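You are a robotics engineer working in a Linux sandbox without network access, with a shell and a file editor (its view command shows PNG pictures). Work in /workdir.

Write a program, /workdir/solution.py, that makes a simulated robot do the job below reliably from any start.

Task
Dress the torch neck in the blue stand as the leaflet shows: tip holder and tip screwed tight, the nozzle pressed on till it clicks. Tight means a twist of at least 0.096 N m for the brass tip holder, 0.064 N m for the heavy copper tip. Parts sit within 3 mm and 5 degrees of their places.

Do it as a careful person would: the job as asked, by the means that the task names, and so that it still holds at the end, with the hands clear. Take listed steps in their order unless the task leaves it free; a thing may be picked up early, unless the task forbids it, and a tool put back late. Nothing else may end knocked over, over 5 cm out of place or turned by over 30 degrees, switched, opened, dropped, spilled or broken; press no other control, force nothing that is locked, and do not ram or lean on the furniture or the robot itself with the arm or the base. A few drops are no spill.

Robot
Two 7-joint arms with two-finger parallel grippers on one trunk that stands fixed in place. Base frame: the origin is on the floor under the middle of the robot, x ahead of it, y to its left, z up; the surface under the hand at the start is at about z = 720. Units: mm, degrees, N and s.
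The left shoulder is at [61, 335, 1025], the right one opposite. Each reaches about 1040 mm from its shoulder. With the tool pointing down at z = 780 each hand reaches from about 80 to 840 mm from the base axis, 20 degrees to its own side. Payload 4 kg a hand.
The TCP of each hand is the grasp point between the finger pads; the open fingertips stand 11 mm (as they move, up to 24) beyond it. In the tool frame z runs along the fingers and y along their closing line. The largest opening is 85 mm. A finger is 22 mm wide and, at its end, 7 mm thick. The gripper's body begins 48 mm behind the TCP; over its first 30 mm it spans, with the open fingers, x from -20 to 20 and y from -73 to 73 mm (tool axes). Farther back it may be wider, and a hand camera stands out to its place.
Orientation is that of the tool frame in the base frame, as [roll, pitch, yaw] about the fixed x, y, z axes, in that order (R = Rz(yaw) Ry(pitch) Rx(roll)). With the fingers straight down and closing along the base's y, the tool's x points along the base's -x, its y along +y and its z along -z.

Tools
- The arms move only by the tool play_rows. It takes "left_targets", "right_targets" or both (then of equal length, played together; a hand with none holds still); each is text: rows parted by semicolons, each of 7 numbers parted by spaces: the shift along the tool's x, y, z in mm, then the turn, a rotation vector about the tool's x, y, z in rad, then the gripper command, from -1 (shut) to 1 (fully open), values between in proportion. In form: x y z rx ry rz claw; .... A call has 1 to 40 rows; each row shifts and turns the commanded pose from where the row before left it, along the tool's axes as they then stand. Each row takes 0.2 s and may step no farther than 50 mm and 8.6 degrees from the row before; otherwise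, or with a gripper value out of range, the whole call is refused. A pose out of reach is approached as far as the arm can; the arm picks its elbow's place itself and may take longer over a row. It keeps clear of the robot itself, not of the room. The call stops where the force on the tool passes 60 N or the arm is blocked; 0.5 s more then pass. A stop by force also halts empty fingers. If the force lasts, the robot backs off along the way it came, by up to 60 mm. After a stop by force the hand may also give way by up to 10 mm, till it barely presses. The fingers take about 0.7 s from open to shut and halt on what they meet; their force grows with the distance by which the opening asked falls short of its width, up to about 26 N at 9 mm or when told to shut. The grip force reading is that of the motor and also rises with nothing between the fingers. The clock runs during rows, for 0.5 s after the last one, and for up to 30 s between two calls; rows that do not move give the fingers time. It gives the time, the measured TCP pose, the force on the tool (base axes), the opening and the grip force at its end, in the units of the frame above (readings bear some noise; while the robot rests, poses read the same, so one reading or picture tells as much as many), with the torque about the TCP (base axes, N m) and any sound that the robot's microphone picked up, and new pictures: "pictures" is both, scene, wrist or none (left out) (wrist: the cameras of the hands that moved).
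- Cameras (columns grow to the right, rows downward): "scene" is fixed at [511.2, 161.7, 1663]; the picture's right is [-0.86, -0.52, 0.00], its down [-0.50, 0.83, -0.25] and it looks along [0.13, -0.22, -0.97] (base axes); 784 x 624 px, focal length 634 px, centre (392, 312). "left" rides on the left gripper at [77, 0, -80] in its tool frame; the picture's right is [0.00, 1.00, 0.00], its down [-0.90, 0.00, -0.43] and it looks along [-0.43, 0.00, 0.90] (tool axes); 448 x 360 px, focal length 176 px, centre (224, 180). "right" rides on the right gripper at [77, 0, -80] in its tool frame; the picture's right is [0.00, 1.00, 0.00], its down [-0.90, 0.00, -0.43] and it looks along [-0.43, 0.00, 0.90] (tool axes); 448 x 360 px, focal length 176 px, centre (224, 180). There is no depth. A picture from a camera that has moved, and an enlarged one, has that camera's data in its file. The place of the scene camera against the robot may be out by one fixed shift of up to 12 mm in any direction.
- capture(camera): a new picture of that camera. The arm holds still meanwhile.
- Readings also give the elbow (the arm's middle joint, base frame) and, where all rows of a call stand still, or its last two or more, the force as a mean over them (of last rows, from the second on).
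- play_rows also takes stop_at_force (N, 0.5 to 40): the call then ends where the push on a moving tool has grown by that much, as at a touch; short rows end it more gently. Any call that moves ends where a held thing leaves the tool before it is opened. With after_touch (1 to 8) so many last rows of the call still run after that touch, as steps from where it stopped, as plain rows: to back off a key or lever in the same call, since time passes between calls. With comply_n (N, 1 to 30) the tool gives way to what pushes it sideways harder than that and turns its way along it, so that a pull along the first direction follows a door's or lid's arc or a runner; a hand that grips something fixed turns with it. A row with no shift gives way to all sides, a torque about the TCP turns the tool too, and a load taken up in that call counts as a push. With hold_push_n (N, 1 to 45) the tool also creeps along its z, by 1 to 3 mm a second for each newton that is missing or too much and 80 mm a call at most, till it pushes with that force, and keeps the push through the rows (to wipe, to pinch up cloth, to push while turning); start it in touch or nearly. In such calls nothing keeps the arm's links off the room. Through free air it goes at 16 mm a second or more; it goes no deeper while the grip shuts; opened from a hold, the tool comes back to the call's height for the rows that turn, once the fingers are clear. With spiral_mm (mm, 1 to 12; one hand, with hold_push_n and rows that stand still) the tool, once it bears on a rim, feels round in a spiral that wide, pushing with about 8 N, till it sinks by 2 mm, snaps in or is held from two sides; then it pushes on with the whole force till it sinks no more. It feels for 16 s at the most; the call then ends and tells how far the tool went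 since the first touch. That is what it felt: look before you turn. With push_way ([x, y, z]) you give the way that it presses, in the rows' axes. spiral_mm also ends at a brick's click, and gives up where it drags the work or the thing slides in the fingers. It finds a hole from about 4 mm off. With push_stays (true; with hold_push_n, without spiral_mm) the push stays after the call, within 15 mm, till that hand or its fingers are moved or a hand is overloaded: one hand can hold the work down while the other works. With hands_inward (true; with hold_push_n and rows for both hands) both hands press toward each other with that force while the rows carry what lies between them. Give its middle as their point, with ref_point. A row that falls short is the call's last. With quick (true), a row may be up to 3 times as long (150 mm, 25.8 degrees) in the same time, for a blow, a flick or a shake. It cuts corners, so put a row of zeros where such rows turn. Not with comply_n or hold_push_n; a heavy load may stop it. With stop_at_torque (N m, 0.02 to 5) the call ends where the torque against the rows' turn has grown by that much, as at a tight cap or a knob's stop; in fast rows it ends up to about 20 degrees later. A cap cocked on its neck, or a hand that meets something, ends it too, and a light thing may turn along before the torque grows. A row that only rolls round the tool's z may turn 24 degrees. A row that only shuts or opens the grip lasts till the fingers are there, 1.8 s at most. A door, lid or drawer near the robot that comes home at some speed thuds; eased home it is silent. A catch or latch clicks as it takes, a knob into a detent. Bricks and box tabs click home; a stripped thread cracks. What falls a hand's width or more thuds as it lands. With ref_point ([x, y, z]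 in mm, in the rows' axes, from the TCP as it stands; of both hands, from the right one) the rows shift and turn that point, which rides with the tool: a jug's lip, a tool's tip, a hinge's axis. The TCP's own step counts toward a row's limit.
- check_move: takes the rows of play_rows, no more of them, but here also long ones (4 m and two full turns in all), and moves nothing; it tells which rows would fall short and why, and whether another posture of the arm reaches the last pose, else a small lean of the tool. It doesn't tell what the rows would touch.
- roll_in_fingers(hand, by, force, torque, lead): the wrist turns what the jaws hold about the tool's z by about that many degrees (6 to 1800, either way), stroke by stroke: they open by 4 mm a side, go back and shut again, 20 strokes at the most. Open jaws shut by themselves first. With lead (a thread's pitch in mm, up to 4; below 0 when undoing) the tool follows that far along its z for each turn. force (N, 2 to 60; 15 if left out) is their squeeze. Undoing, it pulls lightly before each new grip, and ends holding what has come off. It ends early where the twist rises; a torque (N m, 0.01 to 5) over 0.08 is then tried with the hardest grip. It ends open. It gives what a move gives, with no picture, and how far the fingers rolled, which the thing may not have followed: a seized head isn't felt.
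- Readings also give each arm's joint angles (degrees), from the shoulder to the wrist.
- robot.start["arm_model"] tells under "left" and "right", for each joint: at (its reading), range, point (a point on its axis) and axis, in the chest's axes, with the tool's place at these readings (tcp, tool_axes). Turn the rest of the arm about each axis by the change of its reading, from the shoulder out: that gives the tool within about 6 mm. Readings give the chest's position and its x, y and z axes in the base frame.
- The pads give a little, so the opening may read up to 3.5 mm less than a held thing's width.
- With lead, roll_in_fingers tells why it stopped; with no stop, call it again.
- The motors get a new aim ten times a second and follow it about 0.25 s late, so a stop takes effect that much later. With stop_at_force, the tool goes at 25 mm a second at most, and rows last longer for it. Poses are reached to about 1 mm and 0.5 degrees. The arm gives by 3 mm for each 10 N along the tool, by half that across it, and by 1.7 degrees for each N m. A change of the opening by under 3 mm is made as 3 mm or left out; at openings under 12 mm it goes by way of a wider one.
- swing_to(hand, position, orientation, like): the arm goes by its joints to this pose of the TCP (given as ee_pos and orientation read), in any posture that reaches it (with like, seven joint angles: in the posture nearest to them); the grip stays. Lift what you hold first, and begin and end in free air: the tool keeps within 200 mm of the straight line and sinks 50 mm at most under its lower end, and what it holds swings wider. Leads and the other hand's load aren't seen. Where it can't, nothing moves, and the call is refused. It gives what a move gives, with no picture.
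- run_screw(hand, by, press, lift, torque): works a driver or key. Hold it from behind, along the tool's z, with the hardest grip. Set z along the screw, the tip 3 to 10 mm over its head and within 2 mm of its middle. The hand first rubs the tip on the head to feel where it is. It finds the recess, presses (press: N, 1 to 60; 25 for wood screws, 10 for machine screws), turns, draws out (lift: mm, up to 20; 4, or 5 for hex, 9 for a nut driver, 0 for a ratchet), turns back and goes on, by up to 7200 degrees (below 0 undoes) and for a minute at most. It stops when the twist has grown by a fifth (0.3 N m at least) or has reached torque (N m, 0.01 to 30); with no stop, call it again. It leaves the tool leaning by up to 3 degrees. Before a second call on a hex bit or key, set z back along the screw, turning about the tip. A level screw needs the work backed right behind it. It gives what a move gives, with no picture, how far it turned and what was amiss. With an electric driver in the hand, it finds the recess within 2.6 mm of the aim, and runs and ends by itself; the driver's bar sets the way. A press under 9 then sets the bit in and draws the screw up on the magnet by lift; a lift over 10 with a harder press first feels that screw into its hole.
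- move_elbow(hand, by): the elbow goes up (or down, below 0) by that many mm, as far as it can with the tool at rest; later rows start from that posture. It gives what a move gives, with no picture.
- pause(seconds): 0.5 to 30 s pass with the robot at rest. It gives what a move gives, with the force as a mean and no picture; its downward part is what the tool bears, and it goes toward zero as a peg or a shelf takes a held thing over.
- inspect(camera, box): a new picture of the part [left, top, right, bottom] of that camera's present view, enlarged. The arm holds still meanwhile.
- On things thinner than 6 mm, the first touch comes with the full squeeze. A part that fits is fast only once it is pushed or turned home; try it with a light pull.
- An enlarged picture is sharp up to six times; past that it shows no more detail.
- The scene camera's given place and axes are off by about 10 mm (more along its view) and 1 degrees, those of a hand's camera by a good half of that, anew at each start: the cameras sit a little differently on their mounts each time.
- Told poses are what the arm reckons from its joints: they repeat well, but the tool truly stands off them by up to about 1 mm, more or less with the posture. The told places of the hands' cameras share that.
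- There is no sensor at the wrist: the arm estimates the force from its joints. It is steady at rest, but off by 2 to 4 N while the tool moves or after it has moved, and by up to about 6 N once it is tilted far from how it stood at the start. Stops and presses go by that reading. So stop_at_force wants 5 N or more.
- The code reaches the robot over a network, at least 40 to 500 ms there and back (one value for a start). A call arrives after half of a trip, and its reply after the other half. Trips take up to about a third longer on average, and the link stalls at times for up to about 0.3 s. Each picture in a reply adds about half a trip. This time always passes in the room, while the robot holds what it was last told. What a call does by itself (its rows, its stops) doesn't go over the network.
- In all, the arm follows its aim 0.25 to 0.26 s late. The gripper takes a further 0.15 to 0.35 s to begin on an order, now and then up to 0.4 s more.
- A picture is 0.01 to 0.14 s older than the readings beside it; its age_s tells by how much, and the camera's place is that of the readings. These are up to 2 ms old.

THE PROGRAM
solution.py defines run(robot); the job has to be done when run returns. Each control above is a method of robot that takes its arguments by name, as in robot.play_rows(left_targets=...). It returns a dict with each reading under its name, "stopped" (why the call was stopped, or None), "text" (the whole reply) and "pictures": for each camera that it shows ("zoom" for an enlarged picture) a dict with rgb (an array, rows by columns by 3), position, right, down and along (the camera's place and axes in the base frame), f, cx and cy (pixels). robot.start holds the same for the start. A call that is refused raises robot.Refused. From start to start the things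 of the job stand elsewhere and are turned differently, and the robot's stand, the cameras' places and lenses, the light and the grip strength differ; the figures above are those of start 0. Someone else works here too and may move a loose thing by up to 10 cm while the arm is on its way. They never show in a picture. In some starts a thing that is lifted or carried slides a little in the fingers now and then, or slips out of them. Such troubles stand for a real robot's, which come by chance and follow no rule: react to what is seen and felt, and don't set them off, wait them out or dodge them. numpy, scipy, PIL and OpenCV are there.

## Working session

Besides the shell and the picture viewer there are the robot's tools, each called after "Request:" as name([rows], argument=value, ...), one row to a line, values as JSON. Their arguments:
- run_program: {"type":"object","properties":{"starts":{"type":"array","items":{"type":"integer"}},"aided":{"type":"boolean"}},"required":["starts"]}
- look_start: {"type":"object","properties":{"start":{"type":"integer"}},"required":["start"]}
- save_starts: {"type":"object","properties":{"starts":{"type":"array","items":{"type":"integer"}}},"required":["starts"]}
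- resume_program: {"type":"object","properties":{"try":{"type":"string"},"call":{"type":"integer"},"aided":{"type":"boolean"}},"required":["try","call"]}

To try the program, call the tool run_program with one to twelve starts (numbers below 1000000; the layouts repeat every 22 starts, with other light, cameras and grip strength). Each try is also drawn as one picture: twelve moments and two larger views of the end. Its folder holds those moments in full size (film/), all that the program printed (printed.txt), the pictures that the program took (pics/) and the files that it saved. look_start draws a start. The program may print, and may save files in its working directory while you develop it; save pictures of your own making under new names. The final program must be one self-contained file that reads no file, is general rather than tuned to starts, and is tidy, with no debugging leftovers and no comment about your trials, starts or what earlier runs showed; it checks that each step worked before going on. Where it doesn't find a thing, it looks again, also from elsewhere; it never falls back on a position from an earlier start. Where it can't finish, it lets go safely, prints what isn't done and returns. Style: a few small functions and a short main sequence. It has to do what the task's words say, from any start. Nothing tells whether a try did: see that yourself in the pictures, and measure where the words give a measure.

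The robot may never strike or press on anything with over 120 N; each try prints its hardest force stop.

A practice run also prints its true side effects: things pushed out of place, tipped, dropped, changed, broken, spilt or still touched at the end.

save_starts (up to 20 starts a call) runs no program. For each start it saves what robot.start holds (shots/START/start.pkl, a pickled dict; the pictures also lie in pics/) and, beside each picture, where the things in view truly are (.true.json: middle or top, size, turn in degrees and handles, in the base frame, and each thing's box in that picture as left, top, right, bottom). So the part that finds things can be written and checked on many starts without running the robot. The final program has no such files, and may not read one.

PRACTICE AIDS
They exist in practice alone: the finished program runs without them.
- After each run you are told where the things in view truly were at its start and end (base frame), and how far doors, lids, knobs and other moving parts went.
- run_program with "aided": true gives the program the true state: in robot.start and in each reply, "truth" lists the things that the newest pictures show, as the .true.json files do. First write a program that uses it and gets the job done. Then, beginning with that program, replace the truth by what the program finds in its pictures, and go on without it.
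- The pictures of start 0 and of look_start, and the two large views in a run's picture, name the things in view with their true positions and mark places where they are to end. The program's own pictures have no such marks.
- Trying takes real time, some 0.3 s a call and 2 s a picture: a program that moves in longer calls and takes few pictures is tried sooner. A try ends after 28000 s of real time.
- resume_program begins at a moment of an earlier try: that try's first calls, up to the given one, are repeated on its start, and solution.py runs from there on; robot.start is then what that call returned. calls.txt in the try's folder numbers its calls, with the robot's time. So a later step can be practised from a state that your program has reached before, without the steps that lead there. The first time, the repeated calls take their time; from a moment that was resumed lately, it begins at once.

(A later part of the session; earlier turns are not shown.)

```bash
cd /workdir; cat dev/a_base.py dev/b_arm.py
```

```text
import os; os.environ.update(OMP_NUM_THREADS="1", OPENBLAS_NUM_THREADS="1")  #D
from collections import namedtuple
from contextlib import suppress
from functools import cache
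from typing import NamedTuple

import cv2
import numpy as np
from scipy.spatial import cKDTree
from scipy.spatial.transform import Rotation

cv2.setNumThreads(1); import ctypes; ctypes.CDLL("libc.so.6").mallopt(-3, 4 << 20); ctypes.CDLL("libc.so.6").mallopt(-1, 16 << 20)  #D
X, Y, Z = np.eye(3)
TABLE = 720.0
COLLAR = 797.0                          # about how high the stand holds the neck's collar
CLEAR = 895.0                           # above this height a hand passes over everything on the table
ARM, HAND = 735.0, 309.5                # shoulder to wrist, stretched; wrist to TCP
FINGERTIP = 24.0                        # beyond the TCP, at the openings used here
CAMERA = np.array([[0, -0.9025, -0.4307, 77], [1, 0, 0, 0], [0, -0.4307, 0.9025, -80], [0, 0, 0, 1]])


class Trouble(Exception):
    """A step did not work out."""


class Lost(Exception):
    """Something is nowhere to be found."""


# ---------------------------------------------------------------- geometry

def unit(v):
    return v / np.linalg.norm(v, axis=-1, keepdims=True)


def turn(vector):
    return Rotation.from_rotvec(vector).as_matrix()


def rotvec(matrix):
    return Rotation.from_matrix(matrix).as_rotvec()


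def euler(T):
    """Roll, pitch and yaw in degrees; also where the x axis stands upright."""
    yaw = np.arctan2(T[1, 0], T[0, 0])
    R = turn(-yaw * Z) @ T[:3, :3]
    return np.degrees([np.arctan2(-R[1, 2], R[1, 1]), np.arctan2(-R[2, 0], R[0, 0]), yaw]).tolist()


def heading(degrees):
    return np.array([np.cos(np.radians(degrees)), np.sin(np.radians(degrees)), 0.0])


def angle(a, b):
    return np.degrees(np.arccos(np.clip(unit(a) @ unit(b), -1, 1)))


def pose(axes, origin):
    T = np.eye(4)
    T[:3, :3], T[:3, 3] = axes, origin
    return T


def spin(axis, degrees):
    return pose(turn(axis * np.radians(degrees)), 0)


def frame(origin, z, x):
    """The pose with this z axis whose x axis is nearest to x."""
    z = unit(z)
    y = unit(np.cross(z, x))
    return pose(np.column_stack([np.cross(y, z), y, z]), origin)


def shifted(T, shift):
    return pose(T[:3, :3], T[:3, 3] + shift)


def along(T, shift):
    """The pose shifted along its own axes."""
    return shifted(T, T[:3, :3] @ shift)


def nudged(T, change):
    """The pose shifted along and turned about its own axes."""
    return T @ pose(turn(change[3:]), change[:3])


def apply(T, points):
    return points @ T[:3, :3].T + T[:3, 3]


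def line(start, end, step):
    """Poses that lead straight from one pose to another."""
    shift, about = end[:3, 3] - start[:3, 3], rotvec(end[:3, :3] @ start[:3, :3].T)
    count = int(max(np.linalg.norm(shift) / step, np.degrees(np.linalg.norm(about)) / 8)) + 1
    return [pose(turn(about * t) @ start[:3, :3], start[:3, 3] + shift * t) for t in np.arange(1, count + 1) / count]


def block(x, y, z, spacing):
    """Points that fill a box."""
    ranges = [np.linspace(a, b, int((b - a) / spacing) + 2) for a, b in (x, y, z)]
    return np.stack(np.meshgrid(*ranges), -1).reshape(-1, 3)


@cache
def fingers(opening):
    """Points that fill the two fingers, in the tool frame."""
    inner = opening / 2
    one = np.vstack([block((-9, 9), (inner, inner + 7.5), (FINGERTIP - 2, FINGERTIP), 4),
                     block((-11, 11), (inner, inner + 7.5), (0, FINGERTIP - 3), 5),
                     block((-10, 10), (inner + 8, inner + 14), (-12, FINGERTIP - 7), 7),
                     block((-14, 14), (inner, inner + 27), (-40, -14), 10)])
    return np.vstack([one, one * [1, -1, 1]])


BODY = np.vstack([block((-20, 20), (-68, 68), (-85, -42), 15), block((-50, 40), (-40, 40), (-120, -78), 20),
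                  block((60, 92), (-16, 16), (-105, -72), 16), block((-46, 70), (-48, 48), (-160, -115), 25),
                  block((-46, 46), (-46, 46), (-HAND, -160), 40)])


# ---------------------------------------------------------------- arms

class Arm:
    """One arm: its readings, its kinematics, its moves and its camera."""

    def __init__(self, robot, name):
        self.robot, self.name = robot, name
        self.side = 1 if name == "left" else -1
        model = robot.start["arm_model"][name]
        chest = np.array(robot.start["chest position"])
        self.zero = np.radians(model["at"])
        self.limits = np.radians(model["range"])
        self.pivots = np.array(model["point"]) + chest
        self.axes = unit(np.array(model["axis"]))
        tool = np.array(model["tool_axes"])
        self.tool = frame(np.array(model["tcp"]) + chest, tool[2], tool[0])
        self.lens = robot.start["pictures"][name]
        self.errors = np.zeros(13)      # by how much the camera is off on its mount (6), and each joint off its reading
        self.white = np.zeros(2)        # the chroma that the camera gives the grey table
        self.collar = COLLAR            # how high the camera shows the neck's collar
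        self.load = None                # points of the held part, in the tool frame
        self.grasp = None               # how it was picked up
        self.turned = 0.0               # how far the hand stands turned on a thread
        self.clear = CLEAR
        self.other, self.parked = None, True
        self.read(robot.start)
        self.aim, self.opening = self.pose, 85.0

    def read(self, reply):
        get = lambda key: np.array(reply[f"{self.name}_{key}"], float)
        told = pose(Rotation.from_euler("xyz", get("orientation"), degrees=True).as_matrix(), get("ee_pos"))
        self.joints = np.radians(get("joint angles"))
        self.pose = nudged(told, self.sway(told) @ self.errors[6:])
        self.force, self.twist, self.width = get("force"), get("ft_torque")[2], float(get("width"))
        if reply.get("stopped"):
            self.aim = self.pose
        if self.load is not None and (self.width < 6 or "left the tool" in (reply["stopped"] or "")):
            self.load = None
            raise Trouble("the part slipped out of the fingers")
        return reply

    def forward(self, joints):
        """The tool pose, its Jacobian and the elbow."""
        turns = turn(self.axes * (joints - self.zero)[:, None])
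        T, pivots, axes = np.eye(4), [], []
        for R, pivot, axis in zip(turns, self.pivots, self.axes):
            pivots.append(apply(T, pivot))
            axes.append(T[:3, :3] @ axis)
            T = T @ pose(R, pivot - R @ pivot)
        T = T @ self.tool
        return T, np.vstack([np.cross(axes, T[:3, 3] - pivots).T / 300, np.transpose(axes)]), pivots[3]

    def sway(self, T):
        """How each joint shifts and turns a pose that rides on the hand, in that pose's axes."""
        tool, J, _ = self.forward(self.joints)
        shifts = 300 * J[:3] + np.cross(J[3:].T, (T - tool)[:3, 3]).T
        return np.vstack([T[:3, :3].T @ shifts, T[:3, :3].T @ J[3:]])

    def descend(self, target, joints, easing=0):
        """Joint angles for a pose, found from the given ones and clear of the joints' ends, or None."""
        rest, weight = joints.copy(), np.array([1, 1, 2, 0, 0.2, 0.2, 0])
        low, high = (self.limits + np.radians([10, -10])).T
        low[3] = np.radians(18)
        for step in range(easing + 25):
            T, J, _ = self.forward(joints)
            miss = np.r_[(target[:3, 3] - T[:3, 3]) / 300, rotvec(target[:3, :3] @ T[:3, :3].T)]
            if step > easing and np.linalg.norm(miss) < 0.002:
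                return joints
            inverse = J.T @ np.linalg.inv(J @ J.T + 0.0005 * np.eye(6))
            change = inverse @ miss + (np.eye(7) - inverse @ J) @ (weight * (rest - joints)) * 0.3 * (step < easing)
            joints = joints + change / max(1, np.abs(change).max() / 0.4)
            if step < easing:
                joints[6] = (joints[6] + np.pi) % (2 * np.pi) - np.pi
            joints = np.clip(joints, low, high)
        return None

    def outward(self, point):
        """The level direction from the shoulder to a point."""
        return unit((point - self.pivots[1]) * [1, 1, 0])

    def spare_reach(self, target):
        return ARM - np.linalg.norm(apply(target, -HAND * Z) - self.pivots[1])

    def is_easy(self, joints):
        """Whether a posture has the wrist unflipped and the elbow up and not out to the side."""
        if joints is None:
            return False
        x, y, z = self.forward(joints)[2]
        return joints[1] > 0 and abs(joints[4]) < 2 and z > 1000 and (x > 330 or abs(y) < 430)

    def solve(self, target):
        """An easy posture for a pose, or None."""
        if self.spare_reach(target) < 0:
            return None
        for swivel, wrist in ((0, 70), (-35, 70), (35, 70), (0, -50)):
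            joints = np.radians([-15, 50, swivel, 70, 20, wrist, 0])
            T = self.forward(joints)[0]
            joints[6] = np.arctan2(target[:3, 0] @ T[:3, 1], target[:3, 0] @ T[:3, 0]) * self.side
            joints = self.descend(target, joints, easing=15)
            if self.is_easy(joints):
                return joints
        return None

    def reaches(self, *targets):
        """Whether there are postures for all these poses that leave some reach and some roll to spare."""
        postures = (self.solve(T) if self.spare_reach(T) > 15 else None for T in targets)
        return all(joints is not None and abs(joints[6]) < 2.6 for joints in postures)

    def follow(self, poses, **options):
        """Plays one row for each pose; gives the last reply."""
        claw = np.clip(self.opening / 42.5 - 1, -1, 1)
        for first in range(0, len(poses), 40):
            part = poses[first:first + 40]
            steps = [np.linalg.inv(a) @ b for a, b in zip([self.aim] + part, part)]
            text = "; ".join(" ".join(f"{v:.5f}" for v in [*T[:3, 3], *rotvec(T[:3, :3]), claw]) for T in steps)
            reply = self.robot.play_rows(**{f"{self.name}_targets": text}, pictures="none", **options)
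            self.aim = part[-1]
            if self.read(reply)["stopped"]:
                return reply
            if np.linalg.norm(self.pose[:3, 3] - self.aim[:3, 3]) > 32:
                self.hop(self.joints, self.pose)
                raise Trouble(f"the {self.name} arm fell short")
        return reply

    def move(self, target, step=30.0):
        if np.abs(target - self.aim).max() > 0.001 and self.follow(line(self.aim, target, step))["stopped"]:
            raise Trouble(f"the {self.name} arm met something")

    def move_over(self, target, step=15.0):
        """Rises to the target's height first, if it is higher."""
        self.move(shifted(self.aim, Z * max(0, target[2, 3] - self.aim[2, 3])))
        self.move(target, step)

    def feel(self, target, force, step=4.0):
        """Moves until a touch; tells whether there was one."""
        return bool(self.follow(line(self.aim, target, step), stop_at_force=force)["stopped"])

    def settle(self, target):
        """Moves, then takes up what is left over, and keeps that correction for the moves that follow."""
        self.move(target)
        for _ in range(3):
            miss = target[:3, 3] - self.pose[:3, 3]
            if 0.4 < np.linalg.norm(miss) < 5:
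                self.move(shifted(self.aim, 0.8 * miss))
        self.aim = target

    def grip(self, opening):
        if opening:
            self.load = None
        self.opening = opening
        self.follow([self.aim] * 2)

    def hop(self, joints, target=None):
        """One short swing to a posture."""
        target = self.forward(joints)[0] if target is None else target
        self.aim = self.pose
        self.read(self.robot.swing_to(hand=self.name, position=target[:3, 3].tolist(),
                                      orientation=euler(target), like=np.degrees(joints).tolist()))
        if np.linalg.norm(self.pose[:3, 3] - target[:3, 3]) > 10:
            self.aim = self.pose
            raise Trouble(f"the {self.name} arm was held up")
        self.aim = target

    def cleared(self, T):
        """The pose, lifted clear of everything on the table and drawn back into reach."""
        points = np.vstack([fingers(max(self.opening, self.width)), BODY] + [self.load] * (self.load is not None))
        return self.drawn_in(shifted(T, Z * max(0, self.clear - apply(T, points)[:, 2].min())))

    def drawn_in(self, T):
        for _ in range(60):
            if self.spare_reach(T) < 16:
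                T = shifted(T, -4 * self.outward(apply(T, -HAND * Z)))
        return T

    def swing(self, target):
        """Rises, and goes over everything on the table to above the target."""
        start, end = self.cleared(self.aim), self.cleared(target)
        last = self.solve(end)
        if last is None:
            raise Trouble(f"the {self.name} arm can't reach {target[:3, 3].round()}")
        if not self.other.parked:
            self.other.park()
        self.parked = False
        self.move(start)
        first = self.joints
        count = int(np.abs((last - first) * [1, 1, 1, 1, 0.7, 1, 0.35]).max() / 0.6) + 1
        for t in np.arange(1, count) / count:
            guess = first + (last - first) * t
            T = self.cleared(pose(self.forward(guess)[0][:3, :3], (start + (end - start) * t)[:3, 3]))
            joints = self.descend(T, guess)
            self.hop(joints if self.is_easy(joints) else guess, T)
        self.hop(last, end)

    def unfold(self):
        """From any posture into the one that the other moves start from."""
        if self.joints[1] < 0:
            self.read(self.robot.move_elbow(hand=self.name, by=200))
            for shoulder in (self.joints[0], 0):
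                self.hop(np.r_[shoulder, 0, shoulder, np.radians([90, 0, 90]), self.joints[6]])
        self.park()

    def park(self):
        self.swing(frame(np.array([480, 400 * self.side, 1000]), -Z, X))
        self.parked = True

    def leaning(self, places, local, lean=15):
        """Tool poses, all turned alike and leaning outward, that bring a point of the tool to each of the places."""
        upright = frame(0, -Z, self.outward(np.mean(places, axis=0)))
        for lean in range(lean, 70, 5):
            T = upright @ spin(Y, lean)
            poses = [shifted(T, place - apply(T, local)) for place in places]
            if min(map(self.spare_reach, poses)) > 35:
                break
        return poses

    def zoom(self, box):
        picture = self.robot.inspect(camera=self.name, box=[float(v) for v in box])["pictures"]["zoom"]
        told = frame(*(np.array(picture[key], float) for key in ("position", "along", "right")))
        centre = np.array([picture["cx"], picture["cy"]]) - 0.5
        return Picture(picture["rgb"], picture["f"], centre, self, told, np.hstack([np.eye(6), self.sway(told)]))

    def look(self, target, half):
        """An enlarged view that shows about half mm to each side of the target."""
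        self.read(self.robot.pause(seconds=0.5))
        local = apply(np.linalg.inv(nudged(self.pose @ CAMERA, self.errors[:6])), target)
        size, f = np.array(self.lens["rgb"].shape[1::-1]), self.lens["f"]
        reach = size * np.clip(half * f / local[2] / size[1], 1 / 12, 1 / 2)
        middle = np.clip(local[:2] / local[2] * f + [self.lens["cx"], self.lens["cy"]], reach, size - reach)
        return View(self.zoom([*middle - reach, *middle + reach]))

    def panorama(self):
        """A picture of all that the camera sees beyond the fingers, put together from enlarged ones."""
        self.read(self.robot.pause(seconds=0.5))
        tile = np.tile(self.lens["rgb"].shape[1::-1], 2) / 4
        tiles = [[self.zoom(tile * [c, r, c + 1, r + 1]) for c in range(4)] for r in range(3)]
        rows = [joined([tile.rgb for tile in row]).swapaxes(0, 1) for row in tiles]
        picture = tiles[0][0]._replace(rgb=joined(rows).swapaxes(0, 1))
        chroma = View(picture).chroma()[::8, ::8].reshape(-1, 2)
        grey = np.median(chroma, axis=0)
        for _ in range(3):
            grey = np.median(chroma[(np.abs(chroma - grey) < 0.15).all(1)], axis=0)
        self.white = self.white + grey * (not self.white.any())
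        return picture
```

```bash
cd /workdir; cat dev/c_fit.py dev/d_parts.py dev/e_obst.py
```

```text
# ---------------------------------------------------------------- shapes and pictures

Picture = namedtuple("Picture", "rgb f centre arm told sway")
BORDER = 100                            # pixels around a map of edges
ERRORS = np.r_[[7] * 3, [0.012] * 3, [0.002] * 7]       # how large an arm's errors are likely to be


class Shape:
    """A turned part: its outline and bore as (height, radius), the circles that show as edges, a hexagon at its foot."""

    def __init__(self, outline, rims, bore=((0, 0),), hexagon=0.0):
        self.outline, self.bore = np.array(outline, float), np.array(bore, float)
        self.rims, self.hexagon = rims, hexagon
        self.low, self.high = self.outline[[0, -1], 0]
        self.middle = Z * (self.low + self.high) / 2

    def contains(self, points, margin=0.0):
        x, y, z = np.moveaxis(points, -1, 0)
        radius = np.hypot(x, y)
        if self.hexagon:
            flats = radius * np.cos((np.arctan2(y, x) + np.pi / 6) % (np.pi / 3) - np.pi / 6)
            radius = np.where(z < self.hexagon, flats, radius)
        return ((z > self.low - margin) & (z < self.high + margin) & (radius < np.interp(z, *self.outline.T) + margin)
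                & (radius >= np.interp(z, *self.bore.T) - margin))

    def surface(self):
        """Points all over the part's outside."""
        heights = np.linspace(self.low, self.high, int((self.high - self.low) / 2) + 2)
        return np.array([heading(a) * np.interp(z, *self.outline.T) + Z * z for z in heights for a in range(0, 360, 20)])

    def edges(self, eye, spacing):
        """Points on the edges that an eye (in the part's frame) can see, and their directions."""
        points, tangents = [], []

        def straight(a, b):
            count = max(int(np.linalg.norm(b - a) / spacing), 1)
            points.append(a + (b - a) * ((np.arange(count) + 0.5) / count)[:, None])
            tangents.append(np.tile(unit(b - a), (count, 1)))

        for z, r in self.rims:
            t = np.linspace(0, 2 * np.pi, int(2 * np.pi * r / spacing), endpoint=False)
            points.append(np.column_stack([r * np.cos(t), r * np.sin(t), np.full_like(t, z)]))
            tangents.append(np.column_stack([-np.sin(t), np.cos(t), 0 * t]))
        for (z0, r0), (z1, r1) in zip(self.outline, self.outline[1:]):
            if z1 - z0 < 1.5 or (self.hexagon and z1 <= self.hexagon):
                continue
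            ratio = (r0 + (r1 - r0) / (z1 - z0) * (eye[2] - z0)) / max(np.hypot(*eye[:2]), 1e-6)
            for sign in (-1, 1) if abs(ratio) < 1 else ():
                out = heading(np.degrees(np.arctan2(eye[1], eye[0]) + sign * np.arccos(ratio)))
                straight(out * r0 + Z * z0, out * r1 + Z * z1)
        for k in range(6 if self.hexagon else 0):
            a, b = (heading(60 * k + d) * self.outline[0, 1] / np.cos(np.pi / 6) for d in (30, 90))
            for start, end in ((a, b), (a + Z * self.hexagon, b + Z * self.hexagon), (a, a + Z * self.hexagon)):
                straight(start, end)
        points, tangents = np.vstack(points), np.vstack(tangents)
        rays = unit(eye - points)
        seen = ~self.contains(points[:, None] + rays[:, None] * 0.5 * 1.2 ** np.arange(28)[:, None], -0.12).any(1)
        seen &= np.abs((rays * tangents).sum(1)) < 0.95
        return points[seen], tangents[seen]


class View:
    """A picture made ready for measuring; its camera's pose follows what is known of the arm's errors."""

    def __init__(self, picture):
        rgb, self.f, self.centre, self.arm, self.told, self.sway = picture
        self.picture = picture  #D
        self.size = np.array(rgb.shape[1::-1])
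        self.image = cv2.GaussianBlur(np.log(np.ascontiguousarray(rgb, np.float32) + 25), (0, 0), 0.9)
        self.slopes = cv2.Sobel(self.image, -1, 1, 0, scale=1 / 8), cv2.Sobel(self.image, -1, 0, 1, scale=1 / 8)
        self.grain = float(np.median(np.linalg.norm(np.dstack([s[::3, ::3] for s in self.slopes]), axis=2))) + 0.002
        self.maps = {}

    @property
    def camera(self):
        return nudged(self.told, self.sway @ self.arm.errors)

    def project(self, points):
        local = apply(np.linalg.inv(self.camera), points)
        return local[..., :2] / local[..., 2:] * self.f + self.centre

    def rays(self, pixels):
        local = np.concatenate([(pixels - self.centre) / self.f, np.ones(pixels.shape[:-1] + (1,))], -1)
        return unit(local @ self.camera[:3, :3].T)

    def scale(self, point):
        """Pixels to the millimetre at a point."""
        return self.f / ((point - self.camera[:3, 3]) @ self.camera[:3, 2])

    def sharpness(self, slopes, nx, ny):
        """How clearly these slopes show an edge with this normal, from 0 to 1."""
        over = ((slopes[0] * nx + slopes[1] * ny) ** 2).sum(-1)
        along = ((slopes[1] * nx - slopes[0] * ny) ** 2).sum(-1)
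        clean = np.sqrt(np.maximum(over - 3 * along, 0))
        return clean / (clean + 5 * self.grain)

    def strength(self, pixels, normals):
        """The same at these pixels (points by samples), for each point's normal."""
        return self.sharpness([sample(s, pixels) for s in self.slopes], normals[:, None, :1], normals[:, None, 1:])

    def outline(self, shape, T, spacing=0.8):
        """The part's edges in this picture: points, their directions, pixels and normals."""
        points, tangents = shape.edges(apply(np.linalg.inv(T), self.camera[:3, 3]), spacing)
        points, tangents = apply(T, points), tangents @ T[:3, :3].T
        pixels = self.project(points)
        normals = unit(self.project(points + 0.1 * tangents) - pixels)[:, ::-1] * [1, -1]
        return points, tangents, pixels, normals

    def chroma(self):
        """Red against green and green against blue, as they differ from the table's grey."""
        chroma = -np.diff(self.image, axis=2)
        return chroma - self.arm.white

    def shows(self, colour):
        """Where the picture has a colour, given as bounds of its chroma."""
        chroma = self.chroma()
        return ((chroma > colour[0]) & (chroma < colour[1])).all(2).astype(np.float32)

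    def directions(self, colour):
        """At half size and a little spread: the edges in eight directions that border on a colour."""
        if colour not in self.maps:
            near = cv2.dilate(self.shows(colour), np.ones((5, 5)))
            maps = [self.sharpness(self.slopes, *heading(22.5 * k)[:2].astype(np.float32)) * near for k in range(8)]
            maps = [cv2.dilate(m, np.ones((3, 3)))[::2, ::2] for m in maps]
            self.maps[colour] = [np.pad(np.maximum(m, 0.7 * cv2.dilate(m, np.ones((3, 3)))), BORDER) for m in maps]
        return self.maps[colour]

    def match(self, shape, colour, T, shifts):
        """How well the part's edges lie on the picture's, for each shift of its pose."""
        _, _, pixels, normals = self.outline(shape, T, 2.5)
        middle = apply(T, shape.middle)
        offsets = np.clip(np.round((pixels - self.project(middle)) / 2).astype(int), -BORDER, BORDER)
        cells = np.round(np.clip(self.project(middle + shifts), 0, self.size - 2) / 2).astype(int) + BORDER
        low, high, maps = cells.min(0), cells.max(0) + 1, self.directions(colour)
        kinds = np.round(np.arctan2(normals[:, 1], normals[:, 0]) * 8 / np.pi).astype(int) % 8
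        sides = (offsets * np.array([heading(22.5 * k)[:2] for k in kinds])).sum(1) > 0
        halves = [sum(maps[k][low[1] + y:high[1] + y, low[0] + x:high[0] + x] for (x, y), k in zip(offsets[side], kinds[side]))
                  for side in (sides, ~sides)]
        return 2 * np.sqrt(halves[0] * halves[1])[tuple((cells - low).T[::-1])] / len(kinds)


def joined(tiles):
    """Pictures side by side, each as bright as its neighbour where they meet."""
    whole, *others = tiles = np.float32(tiles)
    for tile in others:
        whole = np.hstack([whole, tile * np.median((whole[:, -1] + 1) / (tile[:, 0] + 1.0))])
    return np.float16(whole * np.float32(np.mean(tiles) / whole.mean()))


def sample(image, pixels):
    pixels = np.ascontiguousarray(pixels, np.float32)
    return cv2.remap(image, pixels, None, cv2.INTER_LINEAR, borderMode=cv2.BORDER_CONSTANT)


def best_shift(view, shape, T, reach):
    """The shift in pixels, by up to reach mm, that lays the part's edges best on the picture's."""
    _, _, pixels, normals = view.outline(shape, T, 2.0)
    scale = view.scale(T[:3, 3])
    steps = np.arange(-reach * scale, reach * scale + 1, max(1.5, reach * scale / 35))
    shifts = np.stack(np.meshgrid(steps, steps), -1).reshape(-1, 2)
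    return shifts[view.strength(pixels[:, None] + shifts, normals).mean(0).argmax()]


def edge_planes(view, shape, T, reach, shift):
    """The part's edge points; for each the plane (camera axes) in which the picture shows that edge, and a weight."""
    points, tangents, pixels, normals = view.outline(shape, T)
    pixels, rows = pixels + shift, np.arange(len(points))
    steps = np.linspace(-1, 1, 25) * max(reach * view.scale(T[:3, 3]), 2.0)
    strength = view.strength(pixels[:, None] + normals[:, None] * steps[:, None], normals)
    peaks = (strength[:, 1:-1] >= strength[:, :-2]) & (strength[:, 1:-1] > strength[:, 2:])
    best = (strength[:, 1:-1] * peaks * (1 - 0.7 * np.linspace(-1, 1, 25)[1:-1] ** 2)).argmax(1) + 1
    before, top, after = (strength[rows, best + k] for k in (-1, 0, 1))
    offset = steps[best] + np.clip((after - before) / (4 * top - 2 * (before + after) + 1e-9), -1, 1) * np.diff(steps)[0]
    planes = unit(np.cross(view.rays(pixels + normals * offset[:, None]), tangents)) @ view.camera[:3, :3]
    inside = ((pixels > 1) & (pixels < view.size - 2)).all(1)
    return apply(np.linalg.inv(T), points[inside]), planes[inside], (top * peaks[rows, best - 1])[inside]


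def fit(views, shape, T, search=0.0, slack=(30, 30, 30), tilt=(1, 1, 1), axes=np.eye(3), calibrating=False):
    """Moves the pose T until the part's edges lie on the pictures' edges; gives the pose and the share of edges met.

    slack (mm) and tilt (rad) tell how far T is likely to be off along and about the axes. When calibrating, the
    errors of the arm that took the pictures are found too.
    """
    first, own, arm = T, np.outer(T[:3, 2], T[:3, 2]), views[0].arm
    prior = np.diag(0.25 / np.r_[np.ones(6), ERRORS] ** 2)
    prior[:3, :3] = axes / np.square(slack) @ axes.T / 4
    prior[3:6, 3:6] = (np.eye(3) - own) @ (axes / np.square(tilt) @ axes.T / 4) @ (np.eye(3) - own) + own
    shifts = [best_shift(view, shape, T, search) if search else 0.0 for view in views]
    for reach in (2.5, 1.5, 1.0, 0.7, 0.5, 0.35, 0.3):
        edges = [edge_planes(view, shape, T, reach, shift) for view, shift in zip(views, shifts)]
        for spread in (5.0 if search else reach, reach, reach / 2):
            rows, misses = [], []
            for view, (points, planes, _) in zip(views, edges):
                points, camera = apply(T, points), view.camera
                local, normals = apply(np.linalg.inv(camera), points), planes @ camera[:3, :3].T
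                rows.append(np.hstack([normals, np.cross(points - T[:3, 3], normals),
                                       -np.hstack([planes, np.cross(local, planes)]) @ view.sway * calibrating]))
                misses.append((planes * local).sum(1))
            J, miss, weight = np.vstack(rows), np.concatenate(misses), np.concatenate([e[2] for e in edges])
            trust = weight / (1 + (miss / spread) ** 2) ** 2
            off = np.r_[(T - first)[:3, 3], rotvec(T[:3, :3] @ first[:3, :3].T), arm.errors * calibrating]
            hessian = J.T @ (J * trust[:, None]) + prior
            hessian[3:6, 3:6] += np.outer(T[:3, 2], T[:3, 2]) * (0 if shape.hexagon else 1e6)
            change = -np.linalg.solve(hessian, J.T @ (trust * miss) + prior @ off)
            T, arm.errors = pose(turn(change[3:6]) @ T[:3, :3], T[:3, 3] + change[:3]), arm.errors + change[6:]
        search, shifts = 0.0, [0.0] * len(views)
    return T, float(np.sum(np.minimum(weight / 0.45, 1) * (np.abs(miss) < 0.3)) / max(len(miss), 1))


# ---------------------------------------------------------------- the parts

class Thread(NamedTuple):
    height: float                       # of the fingertips on the neck, to turn the part by its round body
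    lead: float
    extra: float                        # turns to go on for after the part should be home


class Part(NamedTuple):
    """A part of the torch. Heights on the part count from its foot, heights on the neck from the collar."""
    name: str
    shape: Shape
    colour: tuple                       # bounds of its chroma
    poses: list                         # the ways in which it can stand, lie or lean
    zone: tuple                         # the heights between which it can be gripped
    hem: float                          # the fingers stay above this height, to set it on
    entry: float                        # once it is this low on the neck, it has found its way
    perch: float                        # where it rests when let go of
    seat: float                         # where it sits in the end
    thread: Thread = None


def ring(radius, height, bore, chamfer):
    inside = [(0, bore + chamfer), (chamfer, bore), (height - chamfer, bore), (height, bore + chamfer)]
    outside = [(0, radius), (height, radius)]
    return Shape(outside, outside + inside, inside)


def resting(tilts, step, around=360):
    """Orientations with the axis at these tilts from upright, for headings a step apart."""
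    return [spin(Z, h) @ spin(X, t) for t in tilts for h in range(0, around, step if t % 180 else 360)]


def piled(stack, shape, height):
    """The shape of the stack with one more part on it."""
    outline = shape.outline + [height, 0]
    levels = np.unique(np.r_[stack.outline[:, 0], outline[:, 0], outline[[0, -1], 0] + [-0.01, 0.01], stack.high + 0.01])
    radii = np.maximum(*(np.interp(levels, *one.T, left=0, right=0) for one in (stack.outline, outline)))
    return Shape(np.column_stack([levels, radii])[radii > 0], stack.rims + [(z + height, r) for z, r in shape.rims])


ANY, GREY, BLUE = ((-9, -9), (9, 9)), ((-0.1, -0.1), (0.1, 0.1)), ((-0.5, -0.7), (-0.12, -0.3))
RED, BRASS, COPPER = ((0.35, -0.1), (1, 0.17)), ((0.03, 0.4), (0.34, 0.8)), ((0.3, 0.2), (0.7, 0.55))
RINGS = resting([0, 25], 60) + resting([50], 20) + resting([90], 15, 180)
STUD = Shape([(-6, 13.5), (0, 13.5), (0.01, 7), (22, 7), (23.4, 4.95), (29, 4.95), (31.6, 4)],
             [(0, 13.5), (0, 7), (29, 4.95), (31.6, 4)])
HOLDER = Shape([(0, 8.5), (12, 8.5), (12.01, 6.2), (30, 6.2)],
               [(0, 4.6), (12.01, 6.2), (20, 6.2), (30, 6.1), (29.5, 3.9)], [(0, 4.6), (29.4, 3.9), (30, 4.9)], 12)
TIP = Shape([(0, 2.6), (3, 3.6), (8, 3.6), (8.01, 5.85), (30, 5.85), (38, 3.2)], [(0, 2.6), (8.01, 5.85), (38, 3.2)])
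NOZZLE = Shape([(0, 13.45), (55, 13.45), (83.7, 10.2)],
               [(0, 13.45), (0, 9.8), (12.6, 13.45), (83.7, 10.2), (83.7, 7.7)], [(0, 9.8), (55, 9.8), (83.7, 7.7)])
PARTS = [
    Part("insulator", ring(10.05, 11.8, 7.2, 1.1), RED, RINGS, (0, 11.8), 0, 20, 0, 0),
    Part("spring", ring(9.55, 9.8, 7.3, 0.9), GREY, RINGS, (0, 9.8), 0, 24, 12, 12),
    Part("holder", HOLDER, BRASS, resting([0, 65, 96, 118], 10), (13, 30), 13, 30.2, 29, 23, Thread(43, 1.5, 1.6)),
    Part("diffuser", ring(9.6, 16, 6.7, 0.5), GREY, RINGS, (0, 16), 0, 47, 35, 35),
    Part("tip", TIP, COPPER, resting([72, 90, 108], 8), (8, 30), 5.5, 51.2, 50, 45, Thread(57, 1.25, 2.2)),
    Part("nozzle", NOZZLE, GREY, resting([0, 90], 5) + resting([79, 101], 12), (0, 55), 20, 44, 13.4, 0.6),
]


# ---------------------------------------------------------------- searching pictures

def matches(views, shape, colour, poses, places):
    """For each orientation the best of the places, with its score; the best first."""
    middle, found = places.mean(0), []
    for T in poses:
        T = shifted(T, middle - apply(T, shape.middle))
        scores = np.mean([view.match(shape, colour, T, places - middle) for view in views], axis=0)
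        found.append((scores.max(), shifted(T, places[scores.argmax()] - middle)))
    return sorted(found, key=lambda item: -item[0])


def best_of(fits):
    return max(fits, key=lambda found: found[1])


def best_fit(views, shape, guesses):
    """The best fit from these poses, and then from small changes to it."""
    best = best_of(fit(views, shape, T) for T in guesses)
    middle = apply(best[0], shape.middle)
    for change in [spin(axis, by) for axis in (X, Y) for by in (-7, 7)] + [spin(Z, by) for by in (-20, 20)]:
        for rise in (-2, 2):
            T = best[0] @ change
            best = best_of([best, fit(views, shape, shifted(T, middle + rise * Z - apply(T, shape.middle)))])
    return best


def candidates(view, shape, colour, poses, height, likely):
    """The places at a height, among the likely ones, where a panorama shows something like this shape, with scores."""
    found, square = [], block((-40, 40), (-40, 40), (0, 0), 1.2)[::2]
    for x in range(500, 960, 80):
        for y in view.camera[1, 3] + np.arange(-320, 321, 80):
            places = square + [x, y, height]
            places = places[likely(places)]
            if len(places):
                found += matches([view], shape, colour, poses, places)
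    distinct = []
    for score, T in sorted(found, key=lambda item: -item[0])[:3000]:
        place = apply(T, shape.middle)
        if all(np.linalg.norm(place - other) > 20 for _, other in distinct):
            distinct.append((score, place))
    return distinct[:6]


def edge_points(view, others, body):
    """The points in space at which this view's edges, but for those on a body, also show in the other views."""
    slopes, on_body = np.dstack(view.slopes), np.zeros(view.size[::-1], np.uint8)
    cv2.fillConvexPoly(on_body, cv2.convexHull(np.int32(view.project(body))), 1)
    size, fine = (slopes ** 2).sum(2), (slopes * (slopes - cv2.GaussianBlur(slopes, (0, 0), 2.5))).sum(2)
    sharp = (fine > 0.42 * size) & (fine > 3 * view.grain ** 2)
    edges = np.argwhere(sharp > cv2.dilate(on_body, np.ones((11, 11))))[:20000, ::-1]
    heights, eye, found = np.arange(TABLE - 3, 870, 1.5), view.camera[:3, 3], [np.empty((0, 3))]
    for first in range(0, len(edges), 1000):
        pixels = edges[first:first + 1000, None]
        rays = view.rays(pixels)
        points = eye + rays * ((heights - eye[2]) / rays[..., 2])[..., None]
        own = np.dstack([sample(s, pixels) for s in view.slopes])
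        seen = [np.dstack([sample(s, other.project(points)) for s in other.slopes]) for other in others]
        likeness = np.sort([np.maximum(2 * (own * s).sum(2) / (own ** 2 + s ** 2).sum(2), 0) for s in seen], axis=0)
        score = np.average(likeness, axis=0, weights=[1] + [2] * (len(others) - 1)) - 0.001 * (heights - TABLE)
        found.append(points[np.arange(len(points)), score.argmax(1)][score.max(1) > 0.75])
    return np.vstack(found)


def relief(views, body):
    """Points on the edges of all that stands around a body on the table."""
    points = np.vstack([edge_points(view, [other for other in views if other is not view], body) for view in views])
    squeezed = points * [1, 1, 0.6]
    return points[(cKDTree(squeezed).query_ball_point(squeezed, 2.5, return_length=True) >= 18) & (points[:, 2] > TABLE + 4)]


def obstacles(views, shape, T):
    """The space under all that stands around a part, as a tree to measure distances in."""
    body = apply(T, shape.surface())
    points = relief(views, body)
    points = points[(cKDTree(body).query(points)[0] > 3.5) & (points[:, 2] > body[:, 2].min() + 6.5)]
    cells = np.unique(np.round(points / 2) * 2, axis=0) - 3 * Z
    filled = np.vstack([cells[cells[:, 2] - depth >= TABLE] - depth * Z for depth in range(0, 200, 2)] + [0 * Z])
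    return cKDTree(np.unique(filled, axis=0))
```

```bash
cd /workdir; cat dev/f_plan.py dev/g_find.py
```

```text
# ---------------------------------------------------------------- choosing a grasp

Grasp = namedtuple("Grasp", "cost arm tool part width direct placing", defaults=[None])
ANGLES = np.add.outer([-180, -90, 0, 90], [-30, -20, -12, -6, 0, 6, 12, 20, 30, 45]).ravel()
GAP = 3.0                               # between an open finger and the part


def diameter(part):
    return 2 * np.interp(np.mean(part.zone), *part.shape.outline.T)


def stations(arm, tool, rise):
    """Two poses to look from, to either side of a tool pose at the neck; rise would lift the hand over the neck."""
    back = shifted(along(tool, -60 * Z), Z * (20 if tool[2, 2] > -0.6 else rise))
    return [arm.drawn_in(along(back, side * Y)) for side in (70, -70)]


def lookout(tool):
    """A pose from which the camera has a free view of what the tool is to grip."""
    T = along(tool, [-70, 0, -100])
    return shifted(T, Z * max(0, CLEAR + 30 - T[2, 3]))


def standing(arm, held, point, rise):
    """The tool pose that stands the held part upright on a point and can lift it by rise, or None."""
    T = np.linalg.inv(held)
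    way, out = T[:3, 2] + 0.1 * T[:3, 0], arm.outward(point)
    towards = np.degrees(np.arctan2(out[1], out[0]) - np.arctan2(way[1], way[0]))
    for aside in (0, -15, 15, -30, 30, -45, -60) + ((60, -90, 90, 180) if abs(way[2]) > 0.9 else ()):
        low = shifted(spin(Z, towards + aside * arm.side) @ T, point)
        sides = stations(arm, low, rise)
        if arm.reaches(low, *sides, shifted(low, rise * Z), arm.drawn_in(shifted(sides[0], 100 * Z))):
            return low
    return None


def holds(part, slant):
    """Poses of the part held by its sides, its axis slanting so from the hand's, each with a cost."""
    low, high = part.zone
    turned = along(spin(Y, 180 - slant), -Z * (low + high) / 2)
    contact = apply(turned, np.arange(low + 0.25, high, 0.5)[:, None] * Z)
    back = apply(turned, part.shape.surface())[:, 2].min()
    for x in np.arange(-8, 9) * max(2, (high - low) / 14):
        for z in range(int(-36 - back), 45):
            held, on_pad = shifted(turned, [x, 0, z]), contact + [x, 0, z]
            inside = np.min([11 - np.abs(on_pad[:, 0]), FINGERTIP - 1 - on_pad[:, 2], on_pad[:, 2]], axis=0)
            depth = np.clip(inside / 4, 0, 1)
            if depth.sum() > 4:
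                centre = depth @ on_pad / depth.sum()
                lever = np.linalg.norm(centre - apply(held, part.shape.middle)) + abs(centre[0])
                yield held, 12 / depth.sum() + lever / 40


def ways_to_hold(arm, part, point, rise):
    """Tool poses in the part's frame: cost, pose, width between the pads, whether the part can be set on so."""
    width = diameter(part)
    for slant in ANGLES:
        options = list(holds(part, slant))
        reach = options and -35 <= slant <= 95 and standing(arm, options[len(options) // 2][0], point, rise) is not None
        for held, cost in options:
            tool = np.linalg.inv(held)
            points = apply(tool, np.vstack([fingers(width), BODY]))
            free = points[np.hypot(*points.T[:2]) < 30, 2].min() > part.hem
            direct = reach and free and points[:, 2].min() + part.perch > -5
            if free or not part.shape.hexagon:
                yield cost + 2 * (not direct), tool, width, direct
    for side, x, z in np.ndindex(2, 7, 8) if part.shape.high < 60 else ():
        tool = along(frame(part.shape.middle, -X, Y * (2 * side - 1)), [6 - 2 * x, 0, -14 - z])
        yield 3 + abs(x - 3) / 10 + z / 10, tool, part.shape.high, False


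def grasps(arm, part, T, point, rise):
    """All grasps from above that keep the fingers off what the part rests on; the best first."""
    floor = apply(T, part.shape.surface())[:, 2].min() + 1.2
    ends = [T, T @ pose(np.diag([1, -1, -1]), 2 * part.shape.middle)] if part.poses is RINGS else [T]
    rolled = np.array([end @ spin(Z, np.degrees(np.arctan2(end[2, 1], end[2, 0])) + roll) for end in ends for roll in ANGLES])
    found = []
    for cost, tool, width, direct in ways_to_hold(arm, part, point, rise):
        tools = rolled @ tool
        lowest = (tools[:, 2, :3] @ fingers(width + 2 * GAP).T).min(1) + tools[:, 2, 3]
        for k in np.flatnonzero((tools[:, 2, 2] < -0.65) & (lowest > floor)):
            found.append(Grasp(cost + np.arccos(min(-tools[k, 2, 2], 1)) / 1.2, arm, tools[k], rolled[k], width, direct))
    return sorted(found, key=lambda grasp: grasp.cost)


def crowding(tree, tool, opening):
    """How near the hand comes to the obstacles, or to the leaflet that leans back behind the work."""
    body = apply(tool, BODY)
    near = [margin - np.minimum(tree.query(points, distance_upper_bound=margin)[0], margin)
            for points, margin in ((apply(tool, fingers(opening)), 3.5), (body, 12.0))]
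    beyond = body[:, 0] - 0.4 * (body[:, 2] - TABLE) - max(tool[0, 3] + 20, 830)
    return (near[0] ** 2).sum() / 25 + (near[1] ** 2).sum() / 100 + max(beyond.max(), 0) / 10


def choose_grasp(arm, part, T, tree, point, rise, failed=()):
    """The best grasp that the arm reaches and that is unlike those that failed, or None."""
    best, reached, point = None, {}, point + 10 * arm.outward(point)
    for grasp in grasps(arm, part, T, point, rise):
        if best and grasp.cost >= best.cost:
            break
        key = grasp.tool[:3, :3].round(2).tobytes()
        if key not in reached:
            reached[key] = arm.reaches(grasp.tool, along(grasp.tool, -70 * Z), arm.drawn_in(lookout(grasp.tool)))
        if reached[key]:
            tips = apply(grasp.tool, fingers(grasp.width)[::20])
            alike = sum(np.abs(apply(tool, fingers(grasp.width)[::20]) - tips).mean() < 4 for tool in failed)
            cost = grasp.cost + crowding(tree, grasp.tool, grasp.width + 2 * GAP) + alike
            if not best or cost < best.cost:
                placing = standing(arm, np.linalg.inv(grasp.tool) @ grasp.part, point, rise) if grasp.direct else None
                if not grasp.direct or placing is not None:
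                    best = grasp._replace(cost=cost, placing=placing)
    return best


# ---------------------------------------------------------------- finding things

LOOKOUTS = (640, 200, 15), (700, 60, 25), (640, 400, 15), (720, 250, 30)        # x, y to the arm's side, lean


class Job:
    """The robot and what it knows of the work."""

    def __init__(self, robot):
        self.arms = left, right = Arm(robot, "left"), Arm(robot, "right")
        left.other, right.other = right, left
        self.mishaps = Trouble, robot.Refused
        self.neck = None                # the pose of the neck's collar
        self.fitted = STUD              # the shape of the neck with the parts that are fast
        self.loose = None               # the part that is on the neck, but not fast yet
        self.height = 0.0               # how high that part sits
        self.seen = {}                  # where each part was seen last, off the neck
        self.panoramas, self.stale = [], True

    @property
    def stack(self):
        return piled(self.fitted, self.loose.shape, self.height) if self.loose else self.fitted

    def stacks(self):
        """What the neck may look like: the loose part may have sunk or come off."""
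        heights = {self.height, self.loose.perch, self.loose.seat} if self.loose else ()
        return [self.fitted] + [piled(self.fitted, self.loose.shape, height) for height in heights]

    def nearer(self, point):
        return self.arms[int(point[1] < 0)]

    def on_neck(self, height):
        return self.neck[:3, 3] + Z * height

    def rise(self, part):
        """How far over its perch a part is clear of the neck."""
        return self.fitted.high + 20 - part.perch


def surveys(job):
    """Panoramas from both hands: those at hand, then new ones from one lookout after another."""
    if not job.stale:
        yield map(View, job.panoramas)
    for x, y, lean in LOOKOUTS:
        pictures = []
        for arm in job.arms:
            T = frame(0, -Z, X) @ spin(Y, lean)
            arm.swing(shifted(T, np.array([x, y * arm.side, 1100]) - apply(T, CAMERA[:3, 3])))
            pictures.append(arm.panorama())
        job.panoramas, job.stale = pictures, False
        yield map(View, pictures)


def share(view, colour, places, radius):
    """How much of the picture around each place has a colour."""
    if (colour, radius) not in view.maps:
        view.maps[colour, radius] = cv2.blur(view.shows(colour), (int(2 * radius * view.scale(places[0])),) * 2)
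    pixels = view.project(places)
    return sample(view.maps[colour, radius], pixels[None])[0] * ((pixels > 10) & (pixels < view.size - 10)).all(1)


def calibration_views(arm, point):
    """Pictures of a point from many sides."""
    base, views = pose(arm.leaning([point], Z * 85, 5)[0][:3, :3], point), []
    for lean, aside, roll, *local in ((0, 0, 0, 0, 0, 95), (0, 0, 0, 80, 0, 95), (0, 0, 0, 70, 70, 150), (0, 0, 0, 0, 0, 200),
                                      (0, 0, 90, 70, -70, 110), (0, 0, 90, 0, 0, 95), (0, 0, -90, 0, 0, 95),
                                      (35, 0, 90, 40, 0, 130), (35, 0, 0, 0, 0, 110), (15, 25, 0, 0, 0, 100), (15, -25, 0, 0, 0, 100)):
        T = arm.cleared(along(base @ spin(Y, lean) @ spin(X, aside) @ spin(Z, roll), -np.array(local)))
        if arm.solve(T) is not None:
            arm.swing(T)
            views.append(arm.look(point, 42))
    return views


def locate_neck(job, arm, place, enough):
    """The neck's pose near a place, or None. The first time, this also shows the arm's errors."""
    views, calibrating = calibration_views(arm, place), not arm.errors.any()
    T = pose(np.eye(3), place - job.stack.middle)
    for search in (20, 2):
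        T, quality = fit(views, job.stack, T, search, tilt=(0.001,) * 3, calibrating=calibrating)
    note("calibrated", arm.name, T[:3, 3], quality, arm.errors[:3], np.degrees(arm.errors[3:]), len(views))  #D
    if quality < (enough if calibrating else 0.4) or abs(T[2, 3] - COLLAR) > 22:
        arm.errors = arm.errors * (not calibrating)
        return None
    if calibrating:
        arm.collar = T[2, 3]
    return pose(np.eye(3), T[:3, 3])


def find_neck(job):
    """Looks for the neck over the stand's blue plate, and measures it with both cameras."""
    for count, views in enumerate(surveys(job)):
        found = [item for view in views for item in candidates(
            view, job.stack, ANY, [np.eye(4)], COLLAR + job.stack.middle[2],
            lambda places: share(view, BLUE, places * [1, 1, 0] + Z * (TABLE + 10), 30) > 0.35)]
        for score, place in sorted(found, key=lambda item: -item[0])[:2]:
            note("neck candidate", score, place)  #D
            for arm in job.arms[::-1]:
                job.neck = locate_neck(job, arm, place, 0.7 - 0.08 * count)
                if job.neck is None:
                    break
            else:
                return
    raise Lost("the neck was not found")


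def likely_places(job, view, part):
    """A test for places that show the part's colour, and not the neck."""
    neck = view.project(np.array([job.on_neck(h) for h in np.linspace(-10, job.stack.high, 8)]))

    def likely(places):
        clear = np.linalg.norm(view.project(places)[:, None] - neck, axis=2).min(1) > 20 * view.scale(job.on_neck(0))
        return clear & (share(view, part.colour, places, 10) > 0.08)
    return likely


def identify(job, near, wide, part, place):
    """The part's pose near the place, and how well the pictures show it there; 0 if they show one like it."""
    places = block((-14, 14), (-14, 14), (-8, 18), 1.3) + place
    fits = {}
    for kind in PARTS:
        if kind.poses is part.poses and kind.colour == part.colour:
            guesses = [T for _, T in matches(wide, kind.shape, kind.colour, kind.poses, places)[:8]]
            fits[kind.name] = *best_fit(near, kind.shape, guesses), kind
    T, quality, kind = best_of(fits.values())
    note("identify", part.name, place, apply(T, kind.shape.middle), T[:3, 2], {k: round(v[1], 2) for k, v in fits.items()})  #D
    if quality > 0.6:
        job.seen[kind.name] = apply(T, kind.shape.middle)
    return T, quality * (kind is part)


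def examine(job, part, place):
    """Looks at a place from five sides; gives the part's likeliest pose there, its quality and the wider views."""
    arm, middle = job.nearer(place), np.array([min(place[0], 810) - 30, place[1], 1015])
    poses = arm.leaning([middle + 80 * heading(72 * k + 27) for k in range(5)], CAMERA[:3, 3])
    arm.swing(poses[0])
    near, wide = [], []
    for T in poses:
        arm.move(arm.cleared(T))
        near.append(arm.look(place, part.shape.high / 2 + 25))
        wide.append(arm.look(place, 110))
    keep("examine", part.name, near + wide, place)  #D
    return *identify(job, near, wide, part, place), wide


def find_part(job, part):
    """The part's pose and views of it; first where it was seen last, then all over the table."""
    if part.name in job.seen:
        T, quality, views = examine(job, part, job.seen.pop(part.name))
        if quality > 0.46:
            return T, views
        job.stale = True
    tried, best = list(job.seen.values()), (None, 0, None)

    def promise(item):
        score, place = item
        return score - 0.12 * (not 510 < place[0] < 850) - 0.25 * sum(np.hypot(*(place - other)[:2]) < 25 for other in tried)

    for count, views in enumerate(surveys(job)):
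        places = [item for view in views
                  for item in candidates(view, part.shape, part.colour, part.poses, TABLE + 10, likely_places(job, view, part))]
        note("candidates", part.name, [(round(float(s), 2), *p[:2].round().tolist()) for s, p in sorted(places, key=promise)[::-1][:5]])  #D
        for _ in places[:4]:
            item = max(places, key=promise)
            if best[1] < 0.56 and promise(item) > 0.36 - 0.05 * count:
                tried.append(item[1])
                best = best_of([best, examine(job, part, item[1])])
        if best[1] > 0.48 - 0.02 * count:
            return best[0], best[2]
    raise Lost(f"the {part.name} was not found")


def free_spot(job, arm):
    """The middle of the largest bare patch of the table within the arm's easy reach."""
    view = View(job.panoramas[job.arms.index(arm)])
    grid = np.stack(np.meshgrid(np.arange(500, 820, 2.0), np.arange(-100, 400, 2.0) * arm.side, TABLE), -1)[:, :, 0]
    edges = cv2.blur(np.float32(np.linalg.norm(np.dstack(view.slopes), axis=2) > 5 * view.grain), (5, 5))
    bare = sample(cv2.blur(view.shows(GREY), (5, 5)) - 2 * edges, view.project(grid)) > 0.5
    room = cv2.distanceTransform(np.pad(np.uint8(bare), 1), cv2.DIST_L2, 5)[1:-1, 1:-1]
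    room *= np.linalg.norm((grid - arm.pivots[1])[..., :2], axis=2) < 660
    return grid[np.unravel_index(room.argmax(), room.shape)]
```

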